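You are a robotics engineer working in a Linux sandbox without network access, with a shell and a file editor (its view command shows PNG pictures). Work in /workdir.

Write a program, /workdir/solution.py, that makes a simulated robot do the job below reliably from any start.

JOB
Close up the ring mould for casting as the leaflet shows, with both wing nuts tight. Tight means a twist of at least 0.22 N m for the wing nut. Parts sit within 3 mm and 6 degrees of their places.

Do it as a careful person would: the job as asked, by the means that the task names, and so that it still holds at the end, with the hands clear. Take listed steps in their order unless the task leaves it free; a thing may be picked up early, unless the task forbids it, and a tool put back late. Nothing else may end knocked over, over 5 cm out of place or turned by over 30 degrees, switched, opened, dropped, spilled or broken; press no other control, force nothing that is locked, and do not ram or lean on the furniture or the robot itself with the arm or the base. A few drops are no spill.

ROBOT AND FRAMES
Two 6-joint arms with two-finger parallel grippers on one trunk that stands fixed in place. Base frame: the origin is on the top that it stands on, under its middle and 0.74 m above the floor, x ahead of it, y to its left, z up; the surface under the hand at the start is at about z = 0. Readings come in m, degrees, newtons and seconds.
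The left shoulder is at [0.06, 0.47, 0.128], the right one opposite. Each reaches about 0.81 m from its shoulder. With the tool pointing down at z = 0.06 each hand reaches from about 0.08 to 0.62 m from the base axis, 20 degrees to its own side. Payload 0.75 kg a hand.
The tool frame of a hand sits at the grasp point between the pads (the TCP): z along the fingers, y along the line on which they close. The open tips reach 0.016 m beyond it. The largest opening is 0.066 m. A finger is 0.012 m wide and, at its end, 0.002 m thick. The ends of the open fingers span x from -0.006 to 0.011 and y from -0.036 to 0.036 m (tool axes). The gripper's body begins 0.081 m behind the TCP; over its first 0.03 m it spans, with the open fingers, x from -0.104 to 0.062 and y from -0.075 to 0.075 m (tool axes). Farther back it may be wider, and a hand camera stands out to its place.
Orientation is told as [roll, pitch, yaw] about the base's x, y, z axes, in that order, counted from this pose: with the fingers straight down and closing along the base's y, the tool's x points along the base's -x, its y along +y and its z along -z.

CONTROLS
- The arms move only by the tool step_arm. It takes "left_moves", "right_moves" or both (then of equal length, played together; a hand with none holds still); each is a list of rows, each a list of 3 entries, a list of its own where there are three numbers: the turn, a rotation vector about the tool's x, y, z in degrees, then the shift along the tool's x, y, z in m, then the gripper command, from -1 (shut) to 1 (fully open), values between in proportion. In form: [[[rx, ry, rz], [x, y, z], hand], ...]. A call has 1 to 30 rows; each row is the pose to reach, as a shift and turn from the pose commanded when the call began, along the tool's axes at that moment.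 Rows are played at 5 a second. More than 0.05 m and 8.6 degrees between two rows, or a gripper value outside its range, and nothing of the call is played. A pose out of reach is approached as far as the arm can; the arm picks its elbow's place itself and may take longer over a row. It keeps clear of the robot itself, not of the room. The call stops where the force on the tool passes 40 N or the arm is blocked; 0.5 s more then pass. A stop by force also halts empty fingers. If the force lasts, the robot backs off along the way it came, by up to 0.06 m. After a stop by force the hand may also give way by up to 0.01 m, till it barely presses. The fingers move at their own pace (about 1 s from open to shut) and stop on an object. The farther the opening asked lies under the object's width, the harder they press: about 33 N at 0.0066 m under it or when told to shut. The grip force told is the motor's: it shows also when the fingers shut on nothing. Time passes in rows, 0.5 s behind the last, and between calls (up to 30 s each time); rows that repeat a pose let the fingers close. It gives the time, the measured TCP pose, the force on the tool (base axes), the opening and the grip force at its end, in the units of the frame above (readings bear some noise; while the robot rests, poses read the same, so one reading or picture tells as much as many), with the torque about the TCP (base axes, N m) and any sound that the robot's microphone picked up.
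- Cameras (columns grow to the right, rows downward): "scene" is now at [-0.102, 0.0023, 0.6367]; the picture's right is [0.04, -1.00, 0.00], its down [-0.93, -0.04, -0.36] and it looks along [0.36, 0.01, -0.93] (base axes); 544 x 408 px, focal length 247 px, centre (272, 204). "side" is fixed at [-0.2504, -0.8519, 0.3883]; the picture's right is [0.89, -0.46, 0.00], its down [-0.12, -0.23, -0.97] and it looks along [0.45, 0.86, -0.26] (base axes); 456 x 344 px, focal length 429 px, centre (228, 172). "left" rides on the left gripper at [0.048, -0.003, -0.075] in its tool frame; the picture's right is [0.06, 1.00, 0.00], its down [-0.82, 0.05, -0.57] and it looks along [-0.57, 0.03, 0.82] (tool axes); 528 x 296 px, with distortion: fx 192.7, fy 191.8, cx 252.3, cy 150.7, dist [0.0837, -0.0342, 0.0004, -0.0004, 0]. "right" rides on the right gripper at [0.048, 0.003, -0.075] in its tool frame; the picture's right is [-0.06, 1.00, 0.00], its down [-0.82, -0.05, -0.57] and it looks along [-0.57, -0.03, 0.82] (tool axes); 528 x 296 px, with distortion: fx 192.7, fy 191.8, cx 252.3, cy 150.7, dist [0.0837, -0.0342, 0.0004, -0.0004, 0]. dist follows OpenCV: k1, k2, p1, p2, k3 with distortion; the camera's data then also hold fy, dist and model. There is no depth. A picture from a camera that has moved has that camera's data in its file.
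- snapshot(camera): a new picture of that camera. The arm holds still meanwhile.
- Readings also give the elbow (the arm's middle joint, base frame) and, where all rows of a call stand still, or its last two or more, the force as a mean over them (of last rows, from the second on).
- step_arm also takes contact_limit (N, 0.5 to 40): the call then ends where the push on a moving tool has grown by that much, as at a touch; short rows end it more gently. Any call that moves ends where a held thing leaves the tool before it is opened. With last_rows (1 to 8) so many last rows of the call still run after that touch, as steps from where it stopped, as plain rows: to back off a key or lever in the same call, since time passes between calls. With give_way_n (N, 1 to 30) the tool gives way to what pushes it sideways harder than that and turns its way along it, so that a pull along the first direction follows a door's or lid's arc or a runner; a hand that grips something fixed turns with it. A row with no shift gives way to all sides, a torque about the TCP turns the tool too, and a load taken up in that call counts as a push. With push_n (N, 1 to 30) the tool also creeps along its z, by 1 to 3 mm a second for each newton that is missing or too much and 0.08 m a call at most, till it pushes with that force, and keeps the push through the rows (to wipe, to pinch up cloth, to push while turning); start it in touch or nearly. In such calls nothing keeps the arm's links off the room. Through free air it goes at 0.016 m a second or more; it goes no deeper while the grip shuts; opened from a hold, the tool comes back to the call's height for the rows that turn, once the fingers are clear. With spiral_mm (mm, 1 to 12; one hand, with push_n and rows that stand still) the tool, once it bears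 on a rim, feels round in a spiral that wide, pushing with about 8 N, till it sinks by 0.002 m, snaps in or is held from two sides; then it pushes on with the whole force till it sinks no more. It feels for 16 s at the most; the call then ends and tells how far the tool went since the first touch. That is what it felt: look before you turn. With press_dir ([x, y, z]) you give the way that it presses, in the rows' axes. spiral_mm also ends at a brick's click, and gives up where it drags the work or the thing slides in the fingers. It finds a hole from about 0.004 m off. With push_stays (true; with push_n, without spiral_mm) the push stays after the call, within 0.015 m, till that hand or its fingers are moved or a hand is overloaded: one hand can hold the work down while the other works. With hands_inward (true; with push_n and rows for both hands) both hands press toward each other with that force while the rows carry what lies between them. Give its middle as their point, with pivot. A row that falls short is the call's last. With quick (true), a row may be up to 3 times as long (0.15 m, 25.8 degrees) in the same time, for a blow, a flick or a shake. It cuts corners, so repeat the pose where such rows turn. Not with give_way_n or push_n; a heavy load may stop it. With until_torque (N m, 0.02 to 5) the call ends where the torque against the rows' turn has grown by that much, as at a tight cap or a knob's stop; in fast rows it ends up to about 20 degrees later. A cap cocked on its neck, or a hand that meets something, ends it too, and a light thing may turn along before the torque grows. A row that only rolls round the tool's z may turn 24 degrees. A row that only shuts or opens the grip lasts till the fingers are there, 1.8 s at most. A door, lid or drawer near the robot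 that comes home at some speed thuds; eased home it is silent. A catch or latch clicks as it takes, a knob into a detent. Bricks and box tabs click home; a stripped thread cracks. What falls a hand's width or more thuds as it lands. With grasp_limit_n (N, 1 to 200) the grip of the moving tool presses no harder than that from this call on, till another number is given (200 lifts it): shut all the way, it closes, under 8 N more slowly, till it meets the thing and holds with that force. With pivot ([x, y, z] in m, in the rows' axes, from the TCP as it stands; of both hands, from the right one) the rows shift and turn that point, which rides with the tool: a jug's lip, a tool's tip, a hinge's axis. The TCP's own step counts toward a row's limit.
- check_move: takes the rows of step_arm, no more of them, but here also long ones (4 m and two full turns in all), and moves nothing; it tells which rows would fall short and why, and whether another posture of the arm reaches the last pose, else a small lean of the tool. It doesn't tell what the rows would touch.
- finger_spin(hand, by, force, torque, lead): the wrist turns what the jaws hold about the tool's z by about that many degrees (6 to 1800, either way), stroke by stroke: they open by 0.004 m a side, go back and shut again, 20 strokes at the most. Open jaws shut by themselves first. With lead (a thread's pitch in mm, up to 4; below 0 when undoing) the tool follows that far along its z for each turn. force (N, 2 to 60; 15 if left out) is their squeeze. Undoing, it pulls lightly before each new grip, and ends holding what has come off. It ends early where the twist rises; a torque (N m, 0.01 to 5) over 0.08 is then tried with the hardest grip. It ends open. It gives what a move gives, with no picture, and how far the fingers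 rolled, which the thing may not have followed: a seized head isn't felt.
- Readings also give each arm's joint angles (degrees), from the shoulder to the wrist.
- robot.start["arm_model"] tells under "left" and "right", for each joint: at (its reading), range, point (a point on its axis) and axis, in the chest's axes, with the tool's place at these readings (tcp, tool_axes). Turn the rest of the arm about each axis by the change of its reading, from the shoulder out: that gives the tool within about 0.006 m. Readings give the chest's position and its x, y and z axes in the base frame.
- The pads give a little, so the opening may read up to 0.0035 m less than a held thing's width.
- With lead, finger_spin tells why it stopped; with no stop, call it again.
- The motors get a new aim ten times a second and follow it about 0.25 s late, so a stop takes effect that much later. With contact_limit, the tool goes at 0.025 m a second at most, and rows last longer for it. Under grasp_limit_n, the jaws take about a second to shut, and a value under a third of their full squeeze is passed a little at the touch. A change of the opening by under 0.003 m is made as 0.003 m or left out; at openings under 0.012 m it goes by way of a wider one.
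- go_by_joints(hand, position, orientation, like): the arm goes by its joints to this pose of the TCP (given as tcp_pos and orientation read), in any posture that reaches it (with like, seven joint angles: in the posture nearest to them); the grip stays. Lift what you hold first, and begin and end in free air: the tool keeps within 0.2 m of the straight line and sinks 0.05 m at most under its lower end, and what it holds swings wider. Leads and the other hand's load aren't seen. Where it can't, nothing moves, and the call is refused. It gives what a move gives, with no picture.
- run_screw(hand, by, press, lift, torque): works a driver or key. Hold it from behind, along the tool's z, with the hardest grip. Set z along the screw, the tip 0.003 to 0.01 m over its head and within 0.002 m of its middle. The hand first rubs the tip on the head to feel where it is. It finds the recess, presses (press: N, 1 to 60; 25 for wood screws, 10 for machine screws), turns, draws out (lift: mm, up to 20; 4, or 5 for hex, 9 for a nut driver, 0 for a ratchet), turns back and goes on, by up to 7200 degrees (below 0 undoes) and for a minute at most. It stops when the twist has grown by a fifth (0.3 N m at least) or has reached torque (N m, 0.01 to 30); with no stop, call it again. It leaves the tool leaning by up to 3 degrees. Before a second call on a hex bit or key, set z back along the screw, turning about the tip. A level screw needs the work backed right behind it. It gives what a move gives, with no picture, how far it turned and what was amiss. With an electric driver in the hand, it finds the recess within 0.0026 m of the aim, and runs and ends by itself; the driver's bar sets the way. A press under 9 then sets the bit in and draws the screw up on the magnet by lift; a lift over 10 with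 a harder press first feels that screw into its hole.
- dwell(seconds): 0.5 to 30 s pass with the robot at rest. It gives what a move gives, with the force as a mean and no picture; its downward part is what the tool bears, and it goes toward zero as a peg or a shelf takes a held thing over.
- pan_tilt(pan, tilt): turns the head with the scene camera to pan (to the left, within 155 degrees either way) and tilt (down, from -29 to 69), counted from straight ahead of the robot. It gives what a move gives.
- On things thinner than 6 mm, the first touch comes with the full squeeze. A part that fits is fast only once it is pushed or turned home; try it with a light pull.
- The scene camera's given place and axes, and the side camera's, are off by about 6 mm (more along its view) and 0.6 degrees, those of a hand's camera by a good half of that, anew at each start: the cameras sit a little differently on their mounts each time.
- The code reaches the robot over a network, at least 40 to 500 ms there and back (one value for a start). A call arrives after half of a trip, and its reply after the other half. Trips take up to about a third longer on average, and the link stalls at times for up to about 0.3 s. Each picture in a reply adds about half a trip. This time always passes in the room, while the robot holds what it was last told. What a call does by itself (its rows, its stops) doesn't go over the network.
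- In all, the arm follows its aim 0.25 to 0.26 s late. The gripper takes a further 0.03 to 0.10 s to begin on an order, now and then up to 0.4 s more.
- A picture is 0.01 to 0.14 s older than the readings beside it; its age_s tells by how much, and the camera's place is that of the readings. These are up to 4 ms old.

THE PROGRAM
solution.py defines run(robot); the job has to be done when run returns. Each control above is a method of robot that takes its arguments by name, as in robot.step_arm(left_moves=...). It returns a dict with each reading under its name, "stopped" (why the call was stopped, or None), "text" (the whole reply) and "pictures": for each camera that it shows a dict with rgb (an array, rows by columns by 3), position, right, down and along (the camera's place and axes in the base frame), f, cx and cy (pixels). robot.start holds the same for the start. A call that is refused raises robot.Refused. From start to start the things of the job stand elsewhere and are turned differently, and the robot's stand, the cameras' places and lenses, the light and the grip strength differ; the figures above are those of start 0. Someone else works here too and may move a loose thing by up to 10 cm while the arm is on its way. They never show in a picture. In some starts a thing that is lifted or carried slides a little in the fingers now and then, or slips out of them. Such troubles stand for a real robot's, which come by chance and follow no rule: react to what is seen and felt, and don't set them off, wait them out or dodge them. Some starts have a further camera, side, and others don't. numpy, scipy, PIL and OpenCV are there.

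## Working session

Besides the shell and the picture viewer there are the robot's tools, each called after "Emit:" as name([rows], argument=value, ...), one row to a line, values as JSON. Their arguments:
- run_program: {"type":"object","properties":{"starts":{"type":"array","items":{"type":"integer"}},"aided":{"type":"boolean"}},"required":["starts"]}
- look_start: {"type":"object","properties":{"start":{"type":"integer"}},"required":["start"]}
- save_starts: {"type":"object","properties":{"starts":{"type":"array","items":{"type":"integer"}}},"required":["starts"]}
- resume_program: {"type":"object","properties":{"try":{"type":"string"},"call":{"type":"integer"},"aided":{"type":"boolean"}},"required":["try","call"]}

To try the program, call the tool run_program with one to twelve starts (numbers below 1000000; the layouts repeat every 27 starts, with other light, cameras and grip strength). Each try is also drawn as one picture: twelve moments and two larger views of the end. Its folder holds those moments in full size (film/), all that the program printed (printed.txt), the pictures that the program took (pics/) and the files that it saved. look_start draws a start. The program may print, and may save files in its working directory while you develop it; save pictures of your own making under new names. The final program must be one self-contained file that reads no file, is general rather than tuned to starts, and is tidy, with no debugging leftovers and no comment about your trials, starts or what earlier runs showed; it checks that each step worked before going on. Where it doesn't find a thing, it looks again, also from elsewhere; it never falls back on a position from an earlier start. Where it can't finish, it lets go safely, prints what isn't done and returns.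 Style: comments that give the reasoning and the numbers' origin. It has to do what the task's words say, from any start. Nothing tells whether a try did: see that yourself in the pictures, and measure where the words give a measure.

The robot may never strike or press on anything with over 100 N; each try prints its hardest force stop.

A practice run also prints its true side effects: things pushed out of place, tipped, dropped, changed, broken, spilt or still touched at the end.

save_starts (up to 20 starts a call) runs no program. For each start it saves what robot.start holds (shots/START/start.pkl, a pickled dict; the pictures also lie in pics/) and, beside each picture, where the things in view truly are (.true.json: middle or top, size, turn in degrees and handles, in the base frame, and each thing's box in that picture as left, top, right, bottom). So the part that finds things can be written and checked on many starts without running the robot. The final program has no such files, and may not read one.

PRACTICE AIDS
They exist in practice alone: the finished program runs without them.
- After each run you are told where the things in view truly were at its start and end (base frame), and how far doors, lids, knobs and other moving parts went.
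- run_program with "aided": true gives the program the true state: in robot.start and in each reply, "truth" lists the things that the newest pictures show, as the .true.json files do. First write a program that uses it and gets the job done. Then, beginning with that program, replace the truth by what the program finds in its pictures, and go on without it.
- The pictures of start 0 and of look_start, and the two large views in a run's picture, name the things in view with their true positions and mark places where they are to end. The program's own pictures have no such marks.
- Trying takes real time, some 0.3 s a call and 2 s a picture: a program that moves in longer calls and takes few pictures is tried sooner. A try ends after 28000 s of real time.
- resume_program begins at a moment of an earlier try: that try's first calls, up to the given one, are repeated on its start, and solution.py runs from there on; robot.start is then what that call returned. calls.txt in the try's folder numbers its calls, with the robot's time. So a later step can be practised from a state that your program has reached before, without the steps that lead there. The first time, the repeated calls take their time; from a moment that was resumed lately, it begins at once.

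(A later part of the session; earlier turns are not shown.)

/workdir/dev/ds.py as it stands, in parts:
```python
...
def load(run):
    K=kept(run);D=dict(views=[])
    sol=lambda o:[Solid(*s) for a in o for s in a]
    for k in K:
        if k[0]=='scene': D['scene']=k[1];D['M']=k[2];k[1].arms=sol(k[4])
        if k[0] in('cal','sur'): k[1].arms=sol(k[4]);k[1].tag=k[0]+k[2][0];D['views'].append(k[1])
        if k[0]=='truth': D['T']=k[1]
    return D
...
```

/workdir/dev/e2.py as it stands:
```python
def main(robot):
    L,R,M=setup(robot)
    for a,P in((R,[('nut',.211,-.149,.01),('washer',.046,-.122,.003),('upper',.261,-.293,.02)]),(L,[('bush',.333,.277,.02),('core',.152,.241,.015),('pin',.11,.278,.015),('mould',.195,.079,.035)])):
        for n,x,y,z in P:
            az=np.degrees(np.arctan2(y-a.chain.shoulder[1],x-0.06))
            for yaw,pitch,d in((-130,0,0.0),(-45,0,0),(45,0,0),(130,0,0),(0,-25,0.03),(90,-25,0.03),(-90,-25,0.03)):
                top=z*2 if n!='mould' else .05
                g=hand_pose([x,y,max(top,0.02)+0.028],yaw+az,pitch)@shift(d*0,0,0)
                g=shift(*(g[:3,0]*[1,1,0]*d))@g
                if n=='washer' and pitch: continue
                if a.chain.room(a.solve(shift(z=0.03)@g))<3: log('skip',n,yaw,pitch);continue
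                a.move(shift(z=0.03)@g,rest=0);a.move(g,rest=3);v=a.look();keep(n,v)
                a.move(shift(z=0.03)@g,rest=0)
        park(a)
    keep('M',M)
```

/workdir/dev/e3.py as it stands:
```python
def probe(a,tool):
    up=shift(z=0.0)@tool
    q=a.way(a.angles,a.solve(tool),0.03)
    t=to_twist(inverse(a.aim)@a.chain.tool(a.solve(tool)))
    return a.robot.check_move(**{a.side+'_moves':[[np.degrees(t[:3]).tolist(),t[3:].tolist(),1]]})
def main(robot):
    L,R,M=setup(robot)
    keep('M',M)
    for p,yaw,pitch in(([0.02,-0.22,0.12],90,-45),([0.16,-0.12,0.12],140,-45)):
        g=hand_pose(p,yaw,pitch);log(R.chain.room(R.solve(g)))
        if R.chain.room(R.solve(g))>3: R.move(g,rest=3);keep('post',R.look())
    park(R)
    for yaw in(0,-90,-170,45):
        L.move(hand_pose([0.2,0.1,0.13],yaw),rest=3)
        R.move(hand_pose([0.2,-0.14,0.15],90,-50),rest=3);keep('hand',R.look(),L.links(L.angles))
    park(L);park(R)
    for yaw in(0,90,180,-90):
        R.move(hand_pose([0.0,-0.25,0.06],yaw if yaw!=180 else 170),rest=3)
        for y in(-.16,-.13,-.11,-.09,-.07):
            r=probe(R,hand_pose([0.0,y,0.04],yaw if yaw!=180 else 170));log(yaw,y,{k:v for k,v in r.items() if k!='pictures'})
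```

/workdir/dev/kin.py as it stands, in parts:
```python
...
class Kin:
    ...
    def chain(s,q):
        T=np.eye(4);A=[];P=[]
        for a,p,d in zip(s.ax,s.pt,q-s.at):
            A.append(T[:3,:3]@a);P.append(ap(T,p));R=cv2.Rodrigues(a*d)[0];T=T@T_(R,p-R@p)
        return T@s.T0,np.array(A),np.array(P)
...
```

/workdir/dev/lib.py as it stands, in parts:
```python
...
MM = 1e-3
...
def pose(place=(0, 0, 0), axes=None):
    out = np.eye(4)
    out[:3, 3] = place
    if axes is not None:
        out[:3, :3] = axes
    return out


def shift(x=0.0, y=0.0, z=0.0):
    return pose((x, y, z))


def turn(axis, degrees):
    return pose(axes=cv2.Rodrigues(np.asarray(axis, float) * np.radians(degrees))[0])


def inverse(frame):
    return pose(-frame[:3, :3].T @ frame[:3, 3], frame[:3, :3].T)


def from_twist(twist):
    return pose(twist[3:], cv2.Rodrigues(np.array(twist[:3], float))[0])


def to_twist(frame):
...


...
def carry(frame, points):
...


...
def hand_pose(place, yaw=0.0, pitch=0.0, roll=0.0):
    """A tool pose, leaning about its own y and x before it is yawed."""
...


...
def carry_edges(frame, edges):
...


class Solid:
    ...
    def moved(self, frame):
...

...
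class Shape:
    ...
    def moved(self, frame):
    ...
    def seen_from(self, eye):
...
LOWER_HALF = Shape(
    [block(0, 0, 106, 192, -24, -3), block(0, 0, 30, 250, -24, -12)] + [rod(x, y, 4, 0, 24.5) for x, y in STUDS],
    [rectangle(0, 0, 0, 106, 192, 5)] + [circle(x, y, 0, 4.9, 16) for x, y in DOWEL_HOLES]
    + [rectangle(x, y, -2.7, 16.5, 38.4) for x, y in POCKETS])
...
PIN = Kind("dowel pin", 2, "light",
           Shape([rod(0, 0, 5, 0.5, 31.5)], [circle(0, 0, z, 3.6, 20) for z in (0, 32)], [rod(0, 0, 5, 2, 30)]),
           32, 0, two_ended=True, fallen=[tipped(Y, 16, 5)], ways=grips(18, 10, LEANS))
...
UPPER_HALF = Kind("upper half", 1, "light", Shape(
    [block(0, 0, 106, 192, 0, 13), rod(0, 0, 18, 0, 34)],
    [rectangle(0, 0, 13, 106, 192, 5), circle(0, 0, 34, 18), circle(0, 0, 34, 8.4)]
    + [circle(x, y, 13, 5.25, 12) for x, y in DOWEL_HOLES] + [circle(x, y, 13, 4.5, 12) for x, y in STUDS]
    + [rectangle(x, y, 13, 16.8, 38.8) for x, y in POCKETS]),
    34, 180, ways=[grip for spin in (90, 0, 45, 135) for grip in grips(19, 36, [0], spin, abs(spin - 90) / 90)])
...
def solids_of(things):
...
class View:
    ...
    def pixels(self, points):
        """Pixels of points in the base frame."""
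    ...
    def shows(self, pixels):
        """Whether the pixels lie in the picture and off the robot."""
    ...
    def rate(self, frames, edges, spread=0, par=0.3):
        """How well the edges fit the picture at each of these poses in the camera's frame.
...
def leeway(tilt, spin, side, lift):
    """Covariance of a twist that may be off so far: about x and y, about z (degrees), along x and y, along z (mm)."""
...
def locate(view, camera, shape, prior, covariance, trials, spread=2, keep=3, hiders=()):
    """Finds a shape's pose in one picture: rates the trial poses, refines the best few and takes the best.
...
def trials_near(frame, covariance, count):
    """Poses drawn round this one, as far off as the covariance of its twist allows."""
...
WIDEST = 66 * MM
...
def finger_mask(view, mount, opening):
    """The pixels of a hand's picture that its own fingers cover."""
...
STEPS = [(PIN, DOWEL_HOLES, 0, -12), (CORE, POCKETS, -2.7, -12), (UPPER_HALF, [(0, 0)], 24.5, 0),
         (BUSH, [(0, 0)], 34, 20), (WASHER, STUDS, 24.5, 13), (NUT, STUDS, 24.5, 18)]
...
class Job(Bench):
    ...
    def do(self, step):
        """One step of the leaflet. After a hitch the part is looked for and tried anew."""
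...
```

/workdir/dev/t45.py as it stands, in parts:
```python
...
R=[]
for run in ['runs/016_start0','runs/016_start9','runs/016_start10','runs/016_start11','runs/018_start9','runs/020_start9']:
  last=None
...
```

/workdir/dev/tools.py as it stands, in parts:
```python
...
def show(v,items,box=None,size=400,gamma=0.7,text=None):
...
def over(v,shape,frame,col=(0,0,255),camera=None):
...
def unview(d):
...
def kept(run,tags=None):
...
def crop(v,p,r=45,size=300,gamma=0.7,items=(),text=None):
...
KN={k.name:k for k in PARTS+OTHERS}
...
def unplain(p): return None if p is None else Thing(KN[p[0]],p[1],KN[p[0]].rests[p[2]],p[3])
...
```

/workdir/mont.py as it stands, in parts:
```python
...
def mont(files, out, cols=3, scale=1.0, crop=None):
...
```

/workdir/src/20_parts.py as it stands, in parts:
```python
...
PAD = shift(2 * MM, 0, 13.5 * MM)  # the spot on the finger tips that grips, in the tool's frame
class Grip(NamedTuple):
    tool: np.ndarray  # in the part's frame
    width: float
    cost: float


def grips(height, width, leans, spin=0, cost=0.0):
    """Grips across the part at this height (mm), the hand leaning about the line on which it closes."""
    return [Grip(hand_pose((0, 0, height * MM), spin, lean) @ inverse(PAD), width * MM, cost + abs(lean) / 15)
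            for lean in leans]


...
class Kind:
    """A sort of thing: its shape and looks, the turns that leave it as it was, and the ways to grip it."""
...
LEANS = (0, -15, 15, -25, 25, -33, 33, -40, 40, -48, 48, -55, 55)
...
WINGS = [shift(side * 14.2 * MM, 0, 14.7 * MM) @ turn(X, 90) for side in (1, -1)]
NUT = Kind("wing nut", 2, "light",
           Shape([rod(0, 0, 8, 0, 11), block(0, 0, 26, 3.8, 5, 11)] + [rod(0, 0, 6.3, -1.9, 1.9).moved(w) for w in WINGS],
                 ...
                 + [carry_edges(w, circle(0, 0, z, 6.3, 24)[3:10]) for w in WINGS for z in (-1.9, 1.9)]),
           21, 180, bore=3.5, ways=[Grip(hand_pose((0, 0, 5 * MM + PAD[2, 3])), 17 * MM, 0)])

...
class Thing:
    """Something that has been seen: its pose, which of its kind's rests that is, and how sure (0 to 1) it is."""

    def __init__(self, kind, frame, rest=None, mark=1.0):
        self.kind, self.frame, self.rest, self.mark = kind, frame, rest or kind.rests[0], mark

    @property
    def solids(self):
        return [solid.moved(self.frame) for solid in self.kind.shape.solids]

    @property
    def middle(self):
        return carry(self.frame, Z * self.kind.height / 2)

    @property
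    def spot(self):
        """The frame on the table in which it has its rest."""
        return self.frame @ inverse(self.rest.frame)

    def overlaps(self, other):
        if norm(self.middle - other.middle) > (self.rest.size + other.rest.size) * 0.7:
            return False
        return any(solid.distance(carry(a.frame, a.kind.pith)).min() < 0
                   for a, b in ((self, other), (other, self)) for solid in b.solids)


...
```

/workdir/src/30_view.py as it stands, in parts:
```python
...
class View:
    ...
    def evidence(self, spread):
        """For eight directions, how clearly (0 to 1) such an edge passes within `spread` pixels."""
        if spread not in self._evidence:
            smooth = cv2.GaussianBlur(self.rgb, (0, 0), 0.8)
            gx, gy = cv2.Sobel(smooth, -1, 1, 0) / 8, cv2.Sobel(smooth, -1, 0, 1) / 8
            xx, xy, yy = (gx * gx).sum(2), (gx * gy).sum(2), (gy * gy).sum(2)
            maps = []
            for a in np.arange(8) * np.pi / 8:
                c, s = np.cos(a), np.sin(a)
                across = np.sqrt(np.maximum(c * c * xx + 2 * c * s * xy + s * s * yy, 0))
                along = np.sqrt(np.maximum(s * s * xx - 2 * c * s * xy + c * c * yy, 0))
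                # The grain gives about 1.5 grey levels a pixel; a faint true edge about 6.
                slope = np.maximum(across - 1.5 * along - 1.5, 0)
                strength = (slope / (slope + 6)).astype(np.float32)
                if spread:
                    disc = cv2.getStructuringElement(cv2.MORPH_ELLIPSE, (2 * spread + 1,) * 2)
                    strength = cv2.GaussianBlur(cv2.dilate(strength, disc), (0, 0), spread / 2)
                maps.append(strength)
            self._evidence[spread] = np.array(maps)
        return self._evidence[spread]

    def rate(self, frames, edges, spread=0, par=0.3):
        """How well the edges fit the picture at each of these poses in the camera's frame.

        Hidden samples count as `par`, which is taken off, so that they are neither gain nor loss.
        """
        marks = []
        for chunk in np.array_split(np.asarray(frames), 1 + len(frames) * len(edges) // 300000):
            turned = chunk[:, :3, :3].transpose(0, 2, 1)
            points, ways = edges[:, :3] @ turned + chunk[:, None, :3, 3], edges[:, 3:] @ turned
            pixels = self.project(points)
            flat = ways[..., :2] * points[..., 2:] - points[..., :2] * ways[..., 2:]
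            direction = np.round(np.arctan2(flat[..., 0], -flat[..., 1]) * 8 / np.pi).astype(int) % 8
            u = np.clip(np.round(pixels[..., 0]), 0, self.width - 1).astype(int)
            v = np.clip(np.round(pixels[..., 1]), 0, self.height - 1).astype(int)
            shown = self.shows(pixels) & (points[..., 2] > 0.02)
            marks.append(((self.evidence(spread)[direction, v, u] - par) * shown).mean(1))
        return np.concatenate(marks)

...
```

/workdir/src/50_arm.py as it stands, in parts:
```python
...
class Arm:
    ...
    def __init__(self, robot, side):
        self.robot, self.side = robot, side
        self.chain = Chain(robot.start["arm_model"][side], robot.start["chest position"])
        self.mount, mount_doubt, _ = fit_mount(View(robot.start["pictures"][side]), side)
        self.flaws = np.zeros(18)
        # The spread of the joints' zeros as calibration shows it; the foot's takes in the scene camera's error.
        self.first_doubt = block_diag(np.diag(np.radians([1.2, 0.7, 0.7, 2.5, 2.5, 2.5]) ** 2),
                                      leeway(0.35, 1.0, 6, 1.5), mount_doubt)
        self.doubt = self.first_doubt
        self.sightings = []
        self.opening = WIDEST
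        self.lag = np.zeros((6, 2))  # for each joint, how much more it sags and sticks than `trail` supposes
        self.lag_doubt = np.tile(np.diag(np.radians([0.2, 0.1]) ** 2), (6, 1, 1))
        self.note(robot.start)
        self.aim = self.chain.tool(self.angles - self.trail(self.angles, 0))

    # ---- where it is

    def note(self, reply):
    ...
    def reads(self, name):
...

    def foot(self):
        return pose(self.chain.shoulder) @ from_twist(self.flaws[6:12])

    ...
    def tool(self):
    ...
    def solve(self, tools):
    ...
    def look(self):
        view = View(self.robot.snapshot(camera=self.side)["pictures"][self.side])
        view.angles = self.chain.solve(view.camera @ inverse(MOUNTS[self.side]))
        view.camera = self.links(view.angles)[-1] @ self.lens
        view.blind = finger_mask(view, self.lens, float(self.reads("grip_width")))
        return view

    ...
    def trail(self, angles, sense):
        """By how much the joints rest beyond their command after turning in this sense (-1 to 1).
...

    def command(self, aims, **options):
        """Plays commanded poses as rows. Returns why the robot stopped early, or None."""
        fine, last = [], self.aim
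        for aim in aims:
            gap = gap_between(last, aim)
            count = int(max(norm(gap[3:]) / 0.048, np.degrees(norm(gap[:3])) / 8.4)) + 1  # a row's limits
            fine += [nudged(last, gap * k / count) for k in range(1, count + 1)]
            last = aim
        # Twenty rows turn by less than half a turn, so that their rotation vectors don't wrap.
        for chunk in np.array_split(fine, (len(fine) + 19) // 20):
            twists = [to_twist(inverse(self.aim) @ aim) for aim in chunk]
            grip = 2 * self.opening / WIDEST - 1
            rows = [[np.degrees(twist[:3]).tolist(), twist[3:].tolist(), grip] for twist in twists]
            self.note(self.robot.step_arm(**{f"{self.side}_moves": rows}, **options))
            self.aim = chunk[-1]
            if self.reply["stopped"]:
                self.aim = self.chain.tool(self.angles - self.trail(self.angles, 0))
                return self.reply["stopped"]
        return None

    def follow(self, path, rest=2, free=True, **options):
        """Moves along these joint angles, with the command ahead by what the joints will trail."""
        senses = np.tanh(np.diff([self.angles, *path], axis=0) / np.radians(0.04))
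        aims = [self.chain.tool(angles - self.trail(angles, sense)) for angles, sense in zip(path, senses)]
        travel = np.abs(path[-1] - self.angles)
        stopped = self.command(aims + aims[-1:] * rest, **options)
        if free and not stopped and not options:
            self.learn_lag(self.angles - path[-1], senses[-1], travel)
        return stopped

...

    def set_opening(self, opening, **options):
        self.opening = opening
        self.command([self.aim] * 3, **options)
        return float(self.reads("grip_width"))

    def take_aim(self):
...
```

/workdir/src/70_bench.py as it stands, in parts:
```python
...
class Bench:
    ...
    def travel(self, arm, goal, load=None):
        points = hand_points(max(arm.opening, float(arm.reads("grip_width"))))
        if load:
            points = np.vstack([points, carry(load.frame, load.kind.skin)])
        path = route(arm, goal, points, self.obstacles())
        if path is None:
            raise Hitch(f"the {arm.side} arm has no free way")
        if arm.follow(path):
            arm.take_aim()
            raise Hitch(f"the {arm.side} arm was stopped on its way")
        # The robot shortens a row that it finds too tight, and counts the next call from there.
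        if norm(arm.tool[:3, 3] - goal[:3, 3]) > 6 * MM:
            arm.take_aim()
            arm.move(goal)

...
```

View /workdir/v/a.png

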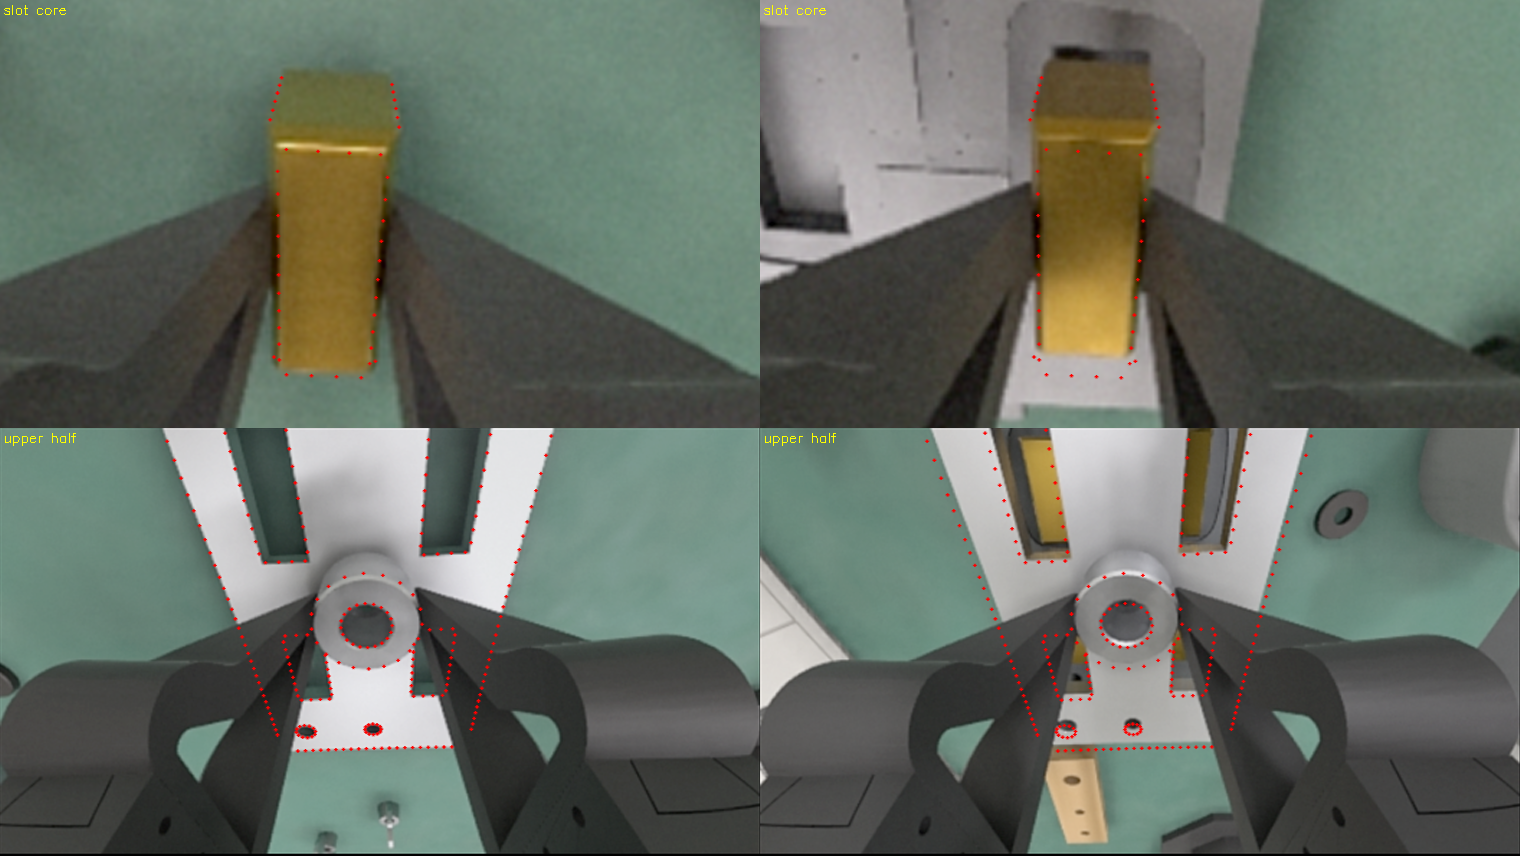

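```bash
cd /workdir && cat > dev/t46.py <<'E'
from tools import *
R=pickle.load(open('v/helds.pkl','rb'))
def f(v,lens,kind,hold,side):
    d=leeway(0.3,1 if not kind.is_round else .01,side,0.2);return locate(v,lens,kind.shape,hold,d,trials_near(hold,d,300),spread=1)
def tl(a,b): return (b[:3,3]-a[:3,3])*1e3
D=np.arange(-6,10.1,0.25)
for run,v0,v1,lens,name,b in sorted(R,key=lambda r:r[4]):
    v0,v1,kind=unview(v0),unview(v1),KN[name]
    a=f(v0,lens,kind,b,1.0).frame
    e=kind.shape.seen_from(carry(inverse(a),lens[:3,3]))
    m=v1.rate([inverse(lens)@a@shift(z=-d*MM) for d in D],e,0)
    pk=[i for i in range(1,len(D)-1) if m[i]>=m[max(0,i-6):i+7].max()]
    pk=sorted(pk,key=lambda i:-m[i])[:3]
    print(run[-2:],name.ljust(12),' '.join('%5.2f:%5.2f'%(D[i],m[i]) for i in pk))
E
python3 dev/t46.py; cat > dev/t47.py <<'E'
from tools import *
R=pickle.load(open('v/helds.pkl','rb'))
ims=[]
for run,v0,v1,lens,name,b in sorted(R,key=lambda r:r[4]):
  if name=='dowel pin':
    for v in (v0,v1):
        v=unview(v);ims.append(show(v,[over(v,KN[name].shape,b,camera=lens)],(220,100,70,90),190,text=run[-2:]))
mont(ims,'v/a.png',8)
E
python3 dev/t47.py
```

```text
t0 dowel pin    -0.50: 0.08  8.75:-0.10  9.00:-0.10
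t0 dowel pin     0.25: 0.07  6.50:-0.10  6.75:-0.10
t9 dowel pin     0.25:-0.03  9.75:-0.10  5.25:-0.11
t9 dowel pin    -0.50: 0.04  7.00:-0.10  7.25:-0.10
10 dowel pin     0.50:-0.02 -5.75:-0.03  5.75:-0.09
10 dowel pin     0.00: 0.01  5.25:-0.11  8.75:-0.12
11 dowel pin     0.25: 0.07  9.00:-0.12  6.75:-0.13
11 dowel pin    -0.25:-0.00 -4.50:-0.11  6.25:-0.12
t0 pouring bush  0.00: 0.23  8.50:-0.03
t9 pouring bush  0.00: 0.31
10 pouring bush  0.25: 0.19
11 pouring bush  0.00: 0.27  9.50:-0.07
t0 slot core     0.00: 0.32  6.25: 0.19
t0 slot core     0.00: 0.32
t0 slot core     0.75: 0.29  8.50: 0.18
t0 slot core     0.75: 0.21  7.50:-0.04
t9 slot core     0.75: 0.32  6.00: 0.23 -4.50: 0.20
t9 slot core    -0.75: 0.34 -4.75: 0.19
t9 slot core    -0.25: 0.21  4.50: 0.05
t9 slot core     0.75: 0.27  9.00: 0.01
10 slot core     0.50: 0.24
10 slot core    -0.25: 0.26  6.00: 0.14
10 slot core     0.50: 0.25  5.25: 0.16
10 slot core     0.75: 0.24  5.75: 0.12
11 slot core    -0.50: 0.26  5.75: 0.22
11 slot core     5.00: 0.28  9.25: 0.20 -3.75: 0.04
11 slot core     0.50: 0.32  6.75: 0.23
11 slot core     0.00: 0.08  7.75:-0.00 -5.75:-0.02
t0 upper half    0.25: 0.27  9.25:-0.08
t9 upper half    0.00: 0.28  8.75:-0.05
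10 upper half    0.25: 0.27  8.75:-0.08
11 upper half    4.00: 0.28
t0 washer        2.00: 0.40 -1.00: 0.33
t0 washer        1.75: 0.32
t9 washer        1.50: 0.20
t9 washer       -0.25: 0.21  8.25:-0.08 -5.75:-0.10
10 washer        0.75: 0.29
10 washer        1.75: 0.35
11 washer        1.50: 0.22
11 washer        1.50: 0.37
t9 wing nut      0.75: 0.22  7.75: 0.14 -4.50:-0.07
t9 wing nut      1.00: 0.22  5.00: 0.10  7.25: 0.10
```

View /workdir/v/a.png

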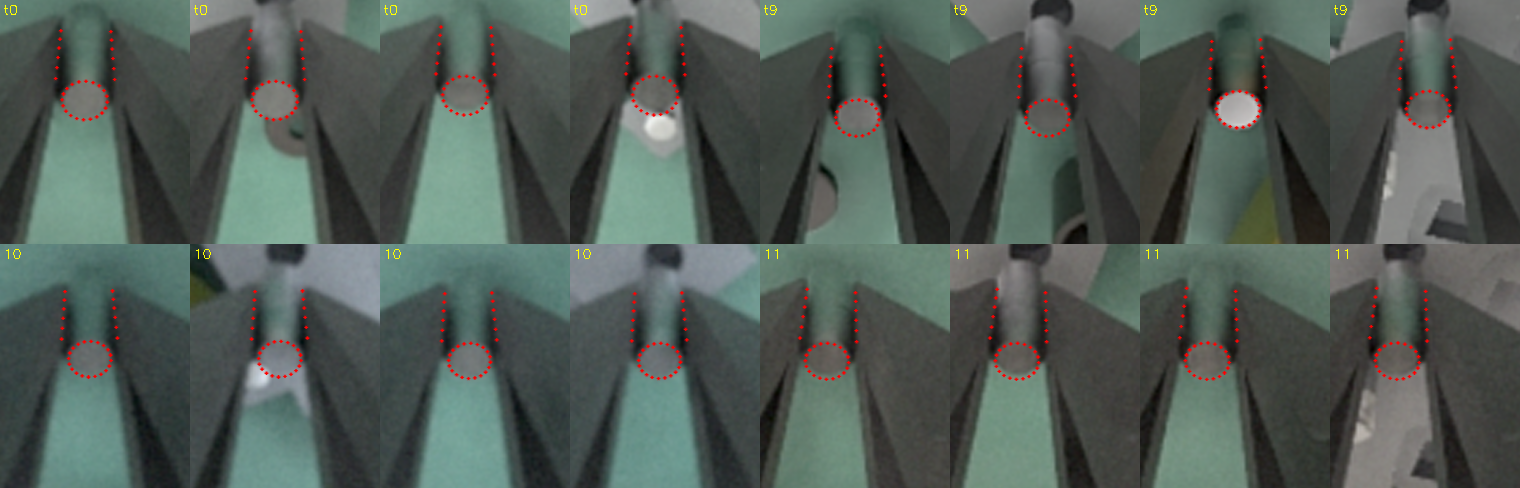

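```bash
cd /workdir && cat > dev/t48.py <<'E'
from tools import *
out=[];ims=[]
for run in ['runs/016_start0','runs/016_start9','runs/016_start10','runs/016_start11']:
  for k in kept(run,('mould',)):
    _,v,cam,fit,fitted,held,lens,T,M=k
    if held: continue
    F=[unplain(f) for f in fitted]
    for kind,places,rim,home in STEPS:
      i=[s[0] for s in STEPS].index(kind)
      if any(f.kind in [s[0] for s in STEPS[i+1:]] for f in F) : continue
      if i>2 and not any(f.kind is UPPER_HALF for f in F): continue
      for x,y in places:
        fr=M@shift(x*MM,y*MM,home*MM);P=carry(fr,Z*kind.height)
        if norm(P-v.camera[:3,3])>0.19: continue
        me=[f for f in F if f.kind is kind and norm(f.frame[:3,3]-fr[:3,3])<.01]
        if me: fr=me[0].frame
        e=carry_edges(fr,kind.shape.seen_from(carry(inverse(fr),v.camera[:3,3])))
        if v.shows(v.pixels(e[:,:3])).mean()<(0.9 if kind is not UPPER_HALF else .4): continue
        hid=LOWER_HALF.moved(M).solids+solids_of([f for f in F if f not in me])
        d=leeway(0.5,1,0.5,0.7);f=locate(v,v.camera,kind.shape,fr,d,trials_near(fr,d,100),spread=1,hiders=hid)
        out.append((kind.name,bool(me),f.mark,f.share))
        if kind is PIN: ims.append(crop(v,P-Z*.008,22,150,1,[over(v,kind.shape,f.frame)],text='%d %.2f %.2f'%(bool(me),f.mark,f.share)))
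for n in [s[0].name for s in STEPS]:
  for p in (1,0):
    print(n,p,np.round(sorted(o[2] for o in out if o[:2]==(n,p)),2))
mont(ims[:40],'v/a.png',10)
E
python3 dev/t48.py
```

```text
dowel pin 1 [-0.1  -0.07 -0.02  0.05  0.12  0.16  0.18  0.28]
dowel pin 0 [-0.16 -0.15 -0.13 -0.12 -0.12 -0.08 -0.08 -0.06]
slot core 1 [0.33 0.34 0.34 0.35 0.37 0.38 0.39 0.39 0.4  0.4  0.41 0.41 0.42 0.42 0.42 0.43 0.43 0.44 0.45 0.45 0.45 0.45 0.45 0.46 0.46 0.47 0.48 0.53]
slot core 0 [-0.25 -0.25 -0.23 -0.2  -0.19 -0.18 -0.17 -0.17 -0.16 -0.16 -0.16 -0.16 -0.16 -0.14 -0.13 -0.12 -0.12 -0.1  -0.09 -0.07 -0.07 -0.07 -0.06 -0.06 -0.05 -0.04 -0.03 -0.02
 -0.02 -0.02 -0.    0.    0.01  0.01  0.01  0.01  0.01  0.01  0.02  0.02  0.03  0.03  0.03  0.03  0.04  0.04  0.04  0.05  0.05  0.05  0.06  0.06  0.07  0.08  0.09  0.09
  0.14  0.22]
upper half 1 [0.28 0.29 0.3  0.3 ]
upper half 0 [-0.16 -0.13 -0.12 -0.1  -0.1  -0.09 -0.09 -0.08 -0.08 -0.07 -0.07 -0.06 -0.06 -0.05 -0.05 -0.05 -0.05 -0.05 -0.04 -0.04 -0.04 -0.04 -0.03 -0.03 -0.03 -0.02 -0.02 -0.02
 -0.02 -0.02 -0.01 -0.01 -0.01 -0.   -0.    0.    0.    0.01  0.01  0.01  0.01  0.02  0.03  0.04]
pouring bush 1 [0.44 0.46 0.46 0.47]
pouring bush 0 [-0.13 -0.12 -0.11 -0.1 ]
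washer 1 [0.57 0.58 0.58 0.59 0.6  0.6  0.61 0.62]
washer 0 [-0.28 -0.21 -0.15 -0.13]
wing nut 1 []
wing nut 0 [-0.24 -0.24 -0.23 -0.23 -0.17 -0.15 -0.1  -0.07 -0.07 -0.04 -0.04 -0.03 -0.01 -0.  ]
```

View /workdir/v/a.png

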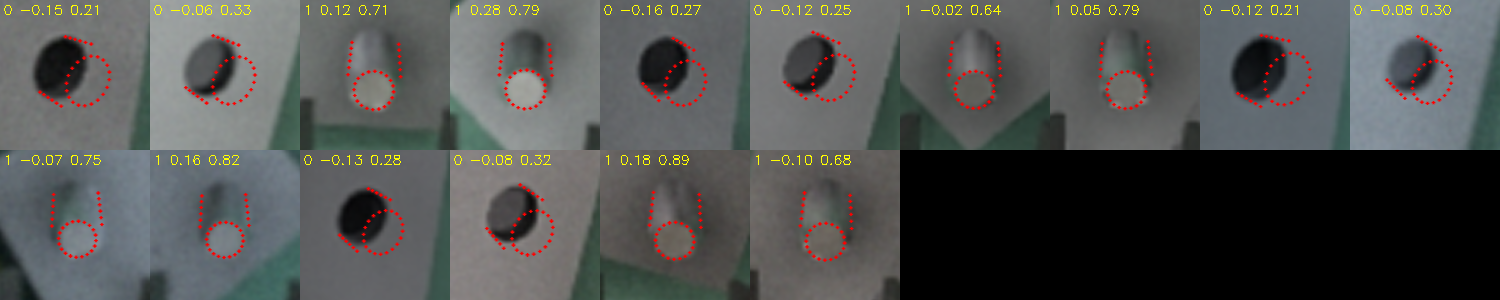

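```bash
cd /workdir && cat >> dev/t48.py <<'E'
print()
for n in [s[0].name for s in STEPS]:
  for p in (1,0):
    a=sorted((o[3],o[2]) for o in out if o[:2]==(n,p));b=sorted(x+y for x,y in a)
    print(n,p,np.round([x[0] for x in (a[:4] if p else a[-4:])],2),np.round(b[:4] if p else b[-4:],2))
E
python3 dev/t48.py | tail -n 12
```

```text
dowel pin 1 [0.64 0.68 0.71 0.75] [0.58 0.62 0.68 0.83]
dowel pin 0 [0.28 0.3  0.32 0.33] [0.14 0.22 0.24 0.27]
slot core 1 [0.74 0.77 0.79 0.81] [1.13 1.14 1.19 1.2 ]
slot core 0 [0.55 0.57 0.58 0.61] [0.61 0.61 0.62 0.63]
upper half 1 [0.9  0.93 0.94 0.95] [1.2  1.21 1.24 1.24]
upper half 0 [0.41 0.44 0.44 0.48] [0.41 0.46 0.48 0.51]
pouring bush 1 [0.73 0.87 0.92 0.93] [1.17 1.34 1.38 1.39]
pouring bush 0 [0.22 0.23 0.28 0.3 ] [0.11 0.13 0.15 0.18]
washer 1 [0.88 0.96 0.96 0.96] [1.49 1.54 1.54 1.55]
washer 0 [0.   0.12 0.18 0.27] [-0.28 -0.09  0.05  0.13]
wing nut 1 [] []
wing nut 0 [0.25 0.27 0.27 0.34] [0.14 0.18 0.21 0.34]
```

```bash
cd /workdir && python3 - <<'E'
def sub(p,a,b,n=1):
    s=open(p).read();assert s.count(a)>=1,(p,a);open(p,'w').write(s.replace(a,b))
sub('src/30_view.py',"self._evidence[spread] = np.array(maps)","self._evidence[spread] = np.array(maps, np.float16)")
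sub('src/30_view.py',"[direction, v, u] - par)","[direction, v, u].astype(float) - par)")
sub('src/20_parts.py',"""def grips(height, width, leans, spin=0, cost=0.0):
    \"\"\"Grips across the part at this height (mm), the hand leaning about the line on which it closes.\"\"\"
    return [Grip(hand_pose((0, 0, height * MM), spin, lean) @ inverse(PAD), width * MM, cost + abs(lean) / 15)
            for lean in leans]
""","""def grips(height, width, leans, spin=0, cost=0.0, seats=True):
    \"\"\"Grips across the part at this height (mm), the hand leaning about the line on which it closes.\"\"\"
    return [Grip(hand_pose((0, 0, height * MM), spin, lean) @ inverse(PAD), width * MM, cost + abs(lean) / 15, seats)
            for lean in leans]
""")
sub('src/20_parts.py',"""    cost: float
""","""    cost: float
    seats: bool  # whether the part can be fitted in this grip, or only be moved on the table
""")
sub('src/20_parts.py',"""           21, 180, bore=3.5, ways=[Grip(hand_pose((0, 0, 5 * MM + PAD[2, 3])), 17 * MM, 0)])""","""           21, 180, bore=3.5, ways=[TURNING] + grips(5, 16, LEANS[1:], HUB_FLATS, 1, seats=False))""")
sub('src/20_parts.py',"""NUT = Kind("wing nut",""","""# Gripped square to the wings, the hub reads 1.2 mm wider and rolls off by an eighth of a half turn.
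# So the fingers take it where it is narrowest, and on the side where they drive the wings when tightening.
HUB_FLATS = -22.5
TURNING = Grip(hand_pose((0, 0, 5 * MM), HUB_FLATS) @ shift(-0.5 * MM, 0, -PAD[2, 3]), 16 * MM, 0, True)
NUT = Kind("wing nut",""")
sub('src/50_arm.py','''    def follow(self, path, rest=2, free=True, **options):
        """Moves along these joint angles, with the command ahead by what the joints will trail."""
        senses = np.tanh(np.diff([self.angles, *path], axis=0) / np.radians(0.04))
        aims = [self.chain.tool(angles - self.trail(angles, sense)) for angles, sense in zip(path, senses)]
        travel = np.abs(path[-1] - self.angles)
        stopped = self.command(aims + aims[-1:] * rest, **options)
        if free and not stopped and not options:''','''    def follow(self, path, rest=2, free=True, drift=0.0):
        """Moves along these joint angles, with the command ahead by what the joints will trail.

        The joints count as turning by `drift` more in each row than they do.
        """
        senses = np.tanh((np.diff([self.angles, *path], axis=0) + drift) / np.radians(0.04))
        aims = [self.chain.tool(angles - self.trail(angles, sense)) for angles, sense in zip(path, senses)]
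        travel = np.abs(path[-1] - self.angles)
        stopped = self.command(aims + aims[-1:] * rest)
        if free and not stopped:''')
sub('src/50_arm.py','''    def command(self, aims, **options):
        """Plays commanded poses as rows. Returns why the robot stopped early, or None."""
''','''    def play(self, twists, **options):
        """One call of rows, as twists from the commanded pose. Returns why the robot stopped early, or None."""
        grip = 2 * self.opening / WIDEST - 1
        rows = [[np.degrees(twist[:3]).tolist(), twist[3:].tolist(), grip] for twist in twists]
        self.note(self.robot.step_arm(**{f"{self.side}_moves": rows}, **options))
        self.aim = self.resting_aim() if self.reply["stopped"] else self.aim @ from_twist(twists[-1])
        return self.reply["stopped"]

    def command(self, aims):
        """Leads the commanded pose through these poses, or till the robot stops."""
''')
sub('src/50_arm.py','''            twists = [to_twist(inverse(self.aim) @ aim) for aim in chunk]
            grip = 2 * self.opening / WIDEST - 1
            rows = [[np.degrees(twist[:3]).tolist(), twist[3:].tolist(), grip] for twist in twists]
            self.note(self.robot.step_arm(**{f"{self.side}_moves": rows}, **options))
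            self.aim = chunk[-1]
            if self.reply["stopped"]:
                self.aim = self.chain.tool(self.angles - self.trail(self.angles, 0))
                return self.reply["stopped"]
''','''            if self.play([to_twist(inverse(self.aim) @ aim) for aim in chunk]):
                return self.reply["stopped"]
''')
sub('src/50_arm.py','''    def set_opening(self, opening, **options):
        self.opening = opening
        self.command([self.aim] * 3, **options)
        return float(self.reads("grip_width"))
''','''    def sink(self, tool, free=True):
        """A small step down to this pose.

        No joint is turned back against a descent for the sake of a small error: crossing the
        shoulder's friction takes a centimetre of command and ends farther off than before.
        """
        goal = self.solve(tool)
        return self.follow([goal], 1, free, drift=goal - self.solve(shift(z=3 * MM) @ tool))

    def roll(self, degrees, pace=23, **options):
        """Turns the last joint alone, clockwise as seen from behind the hand, at `pace` degrees a row."""
        count = int(np.ceil(abs(degrees) / pace))
        angles = np.radians(degrees) * np.r_[1:count + 1, count] / count
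        return self.play([np.r_[0, 0, angle, 0, 0, 0] for angle in angles], **options)

    def set_opening(self, opening):
        self.opening = opening
        self.play(np.zeros((3, 6)))
        return self.width

    def resting_aim(self):
        """The commanded pose that holds the arm where it is."""
        return self.chain.tool(self.angles - self.trail(self.angles, 0))
''')
sub('src/50_arm.py',"        aim = self.chain.tool(self.angles - self.trail(self.angles, 0))\n        orientation","        aim = self.resting_aim()\n        orientation")
sub('src/50_arm.py',"        self.aim = self.chain.tool(self.angles - self.trail(self.angles, 0))\n\n    # ---- where","        self.aim = self.resting_aim()\n\n    # ---- where")
sub('src/50_arm.py','''    def foot(self):''','''    @property
    def width(self):
        return float(self.reads("grip_width"))

    def foot(self):''')
sub('src/50_arm.py','''finger_mask(view, self.lens, float(self.reads("grip_width")))''','''finger_mask(view, self.lens, self.width)''')
sub('src/70_bench.py','''max(arm.opening, float(arm.reads("grip_width")))''','''max(arm.opening, arm.width)''')
E
grep -n "sag\|measured" -r dev/e3.py dev/e2.py | head; grep -rh "commanded pose is now" runs/*/log.txt runs/*/printed.txt 2>/dev/null | sort | uniq -c | sort -rn | head
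```

```text
      1 stopped in row 5 (right hand): the torque grew by the amount asked; the commanded pose is now the measured one
      1 STOPPED step_arm stopped in row 5 (right hand): the torque grew by the amount asked; the commanded pose is now the measured one
      1    spiral stopped in row 3 (right hand): it sank and bears again, or is held from two sides; the commanded pose is now the measured one 6.4 [ 0.3   0.37 19.28] [-0.5  0.1  5.1] []
      1    spiral stopped in row 3 (right hand): it sank and bears again, or is held from two sides; the commanded pose is now the measured one 12.1 [-0.97  0.93 13.84] [0.3 3.5 0.6] []
      1    spiral stopped in row 3 (left hand): it sank and bears again, or is held from two sides; the commanded pose is now the measured one 9.7 [ 7.31 -0.58 29.72] [-0.3  2.4 -0.1] []
      1    spiral stopped in row 3 (left hand): it sank and bears again, or is held from two sides; the commanded pose is now the measured one 8.7 [ 2.61 -1.04 26.88] [-1.3  2.4  0.1] []
      1    spiral stopped in row 3 (left hand): it sank and bears again, or is held from two sides; the commanded pose is now the measured one 8.3 [-3.17  0.82 -6.51] [ 0.1 -1.8 -0.1] []
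      1    spiral stopped in row 3 (left hand): it sank and bears again, or is held from two sides; the commanded pose is now the measured one 7.9 [  0.77   2.49 -11.51] [-0.6  2.3 -3.4] []
      1    spiral stopped in row 3 (left hand): it sank and bears again, or is held from two sides; the commanded pose is now the measured one 7.1 [ 7.56 -0.14 29.62] [-0.7  1.3  0.2] []
      1    spiral stopped in row 3 (left hand): it sank and bears again, or is held from two sides; the commanded pose is now the measured one 7.0 [  0.12   0.4  -12.78] [ 0.3 -1.6  4.8] []
```

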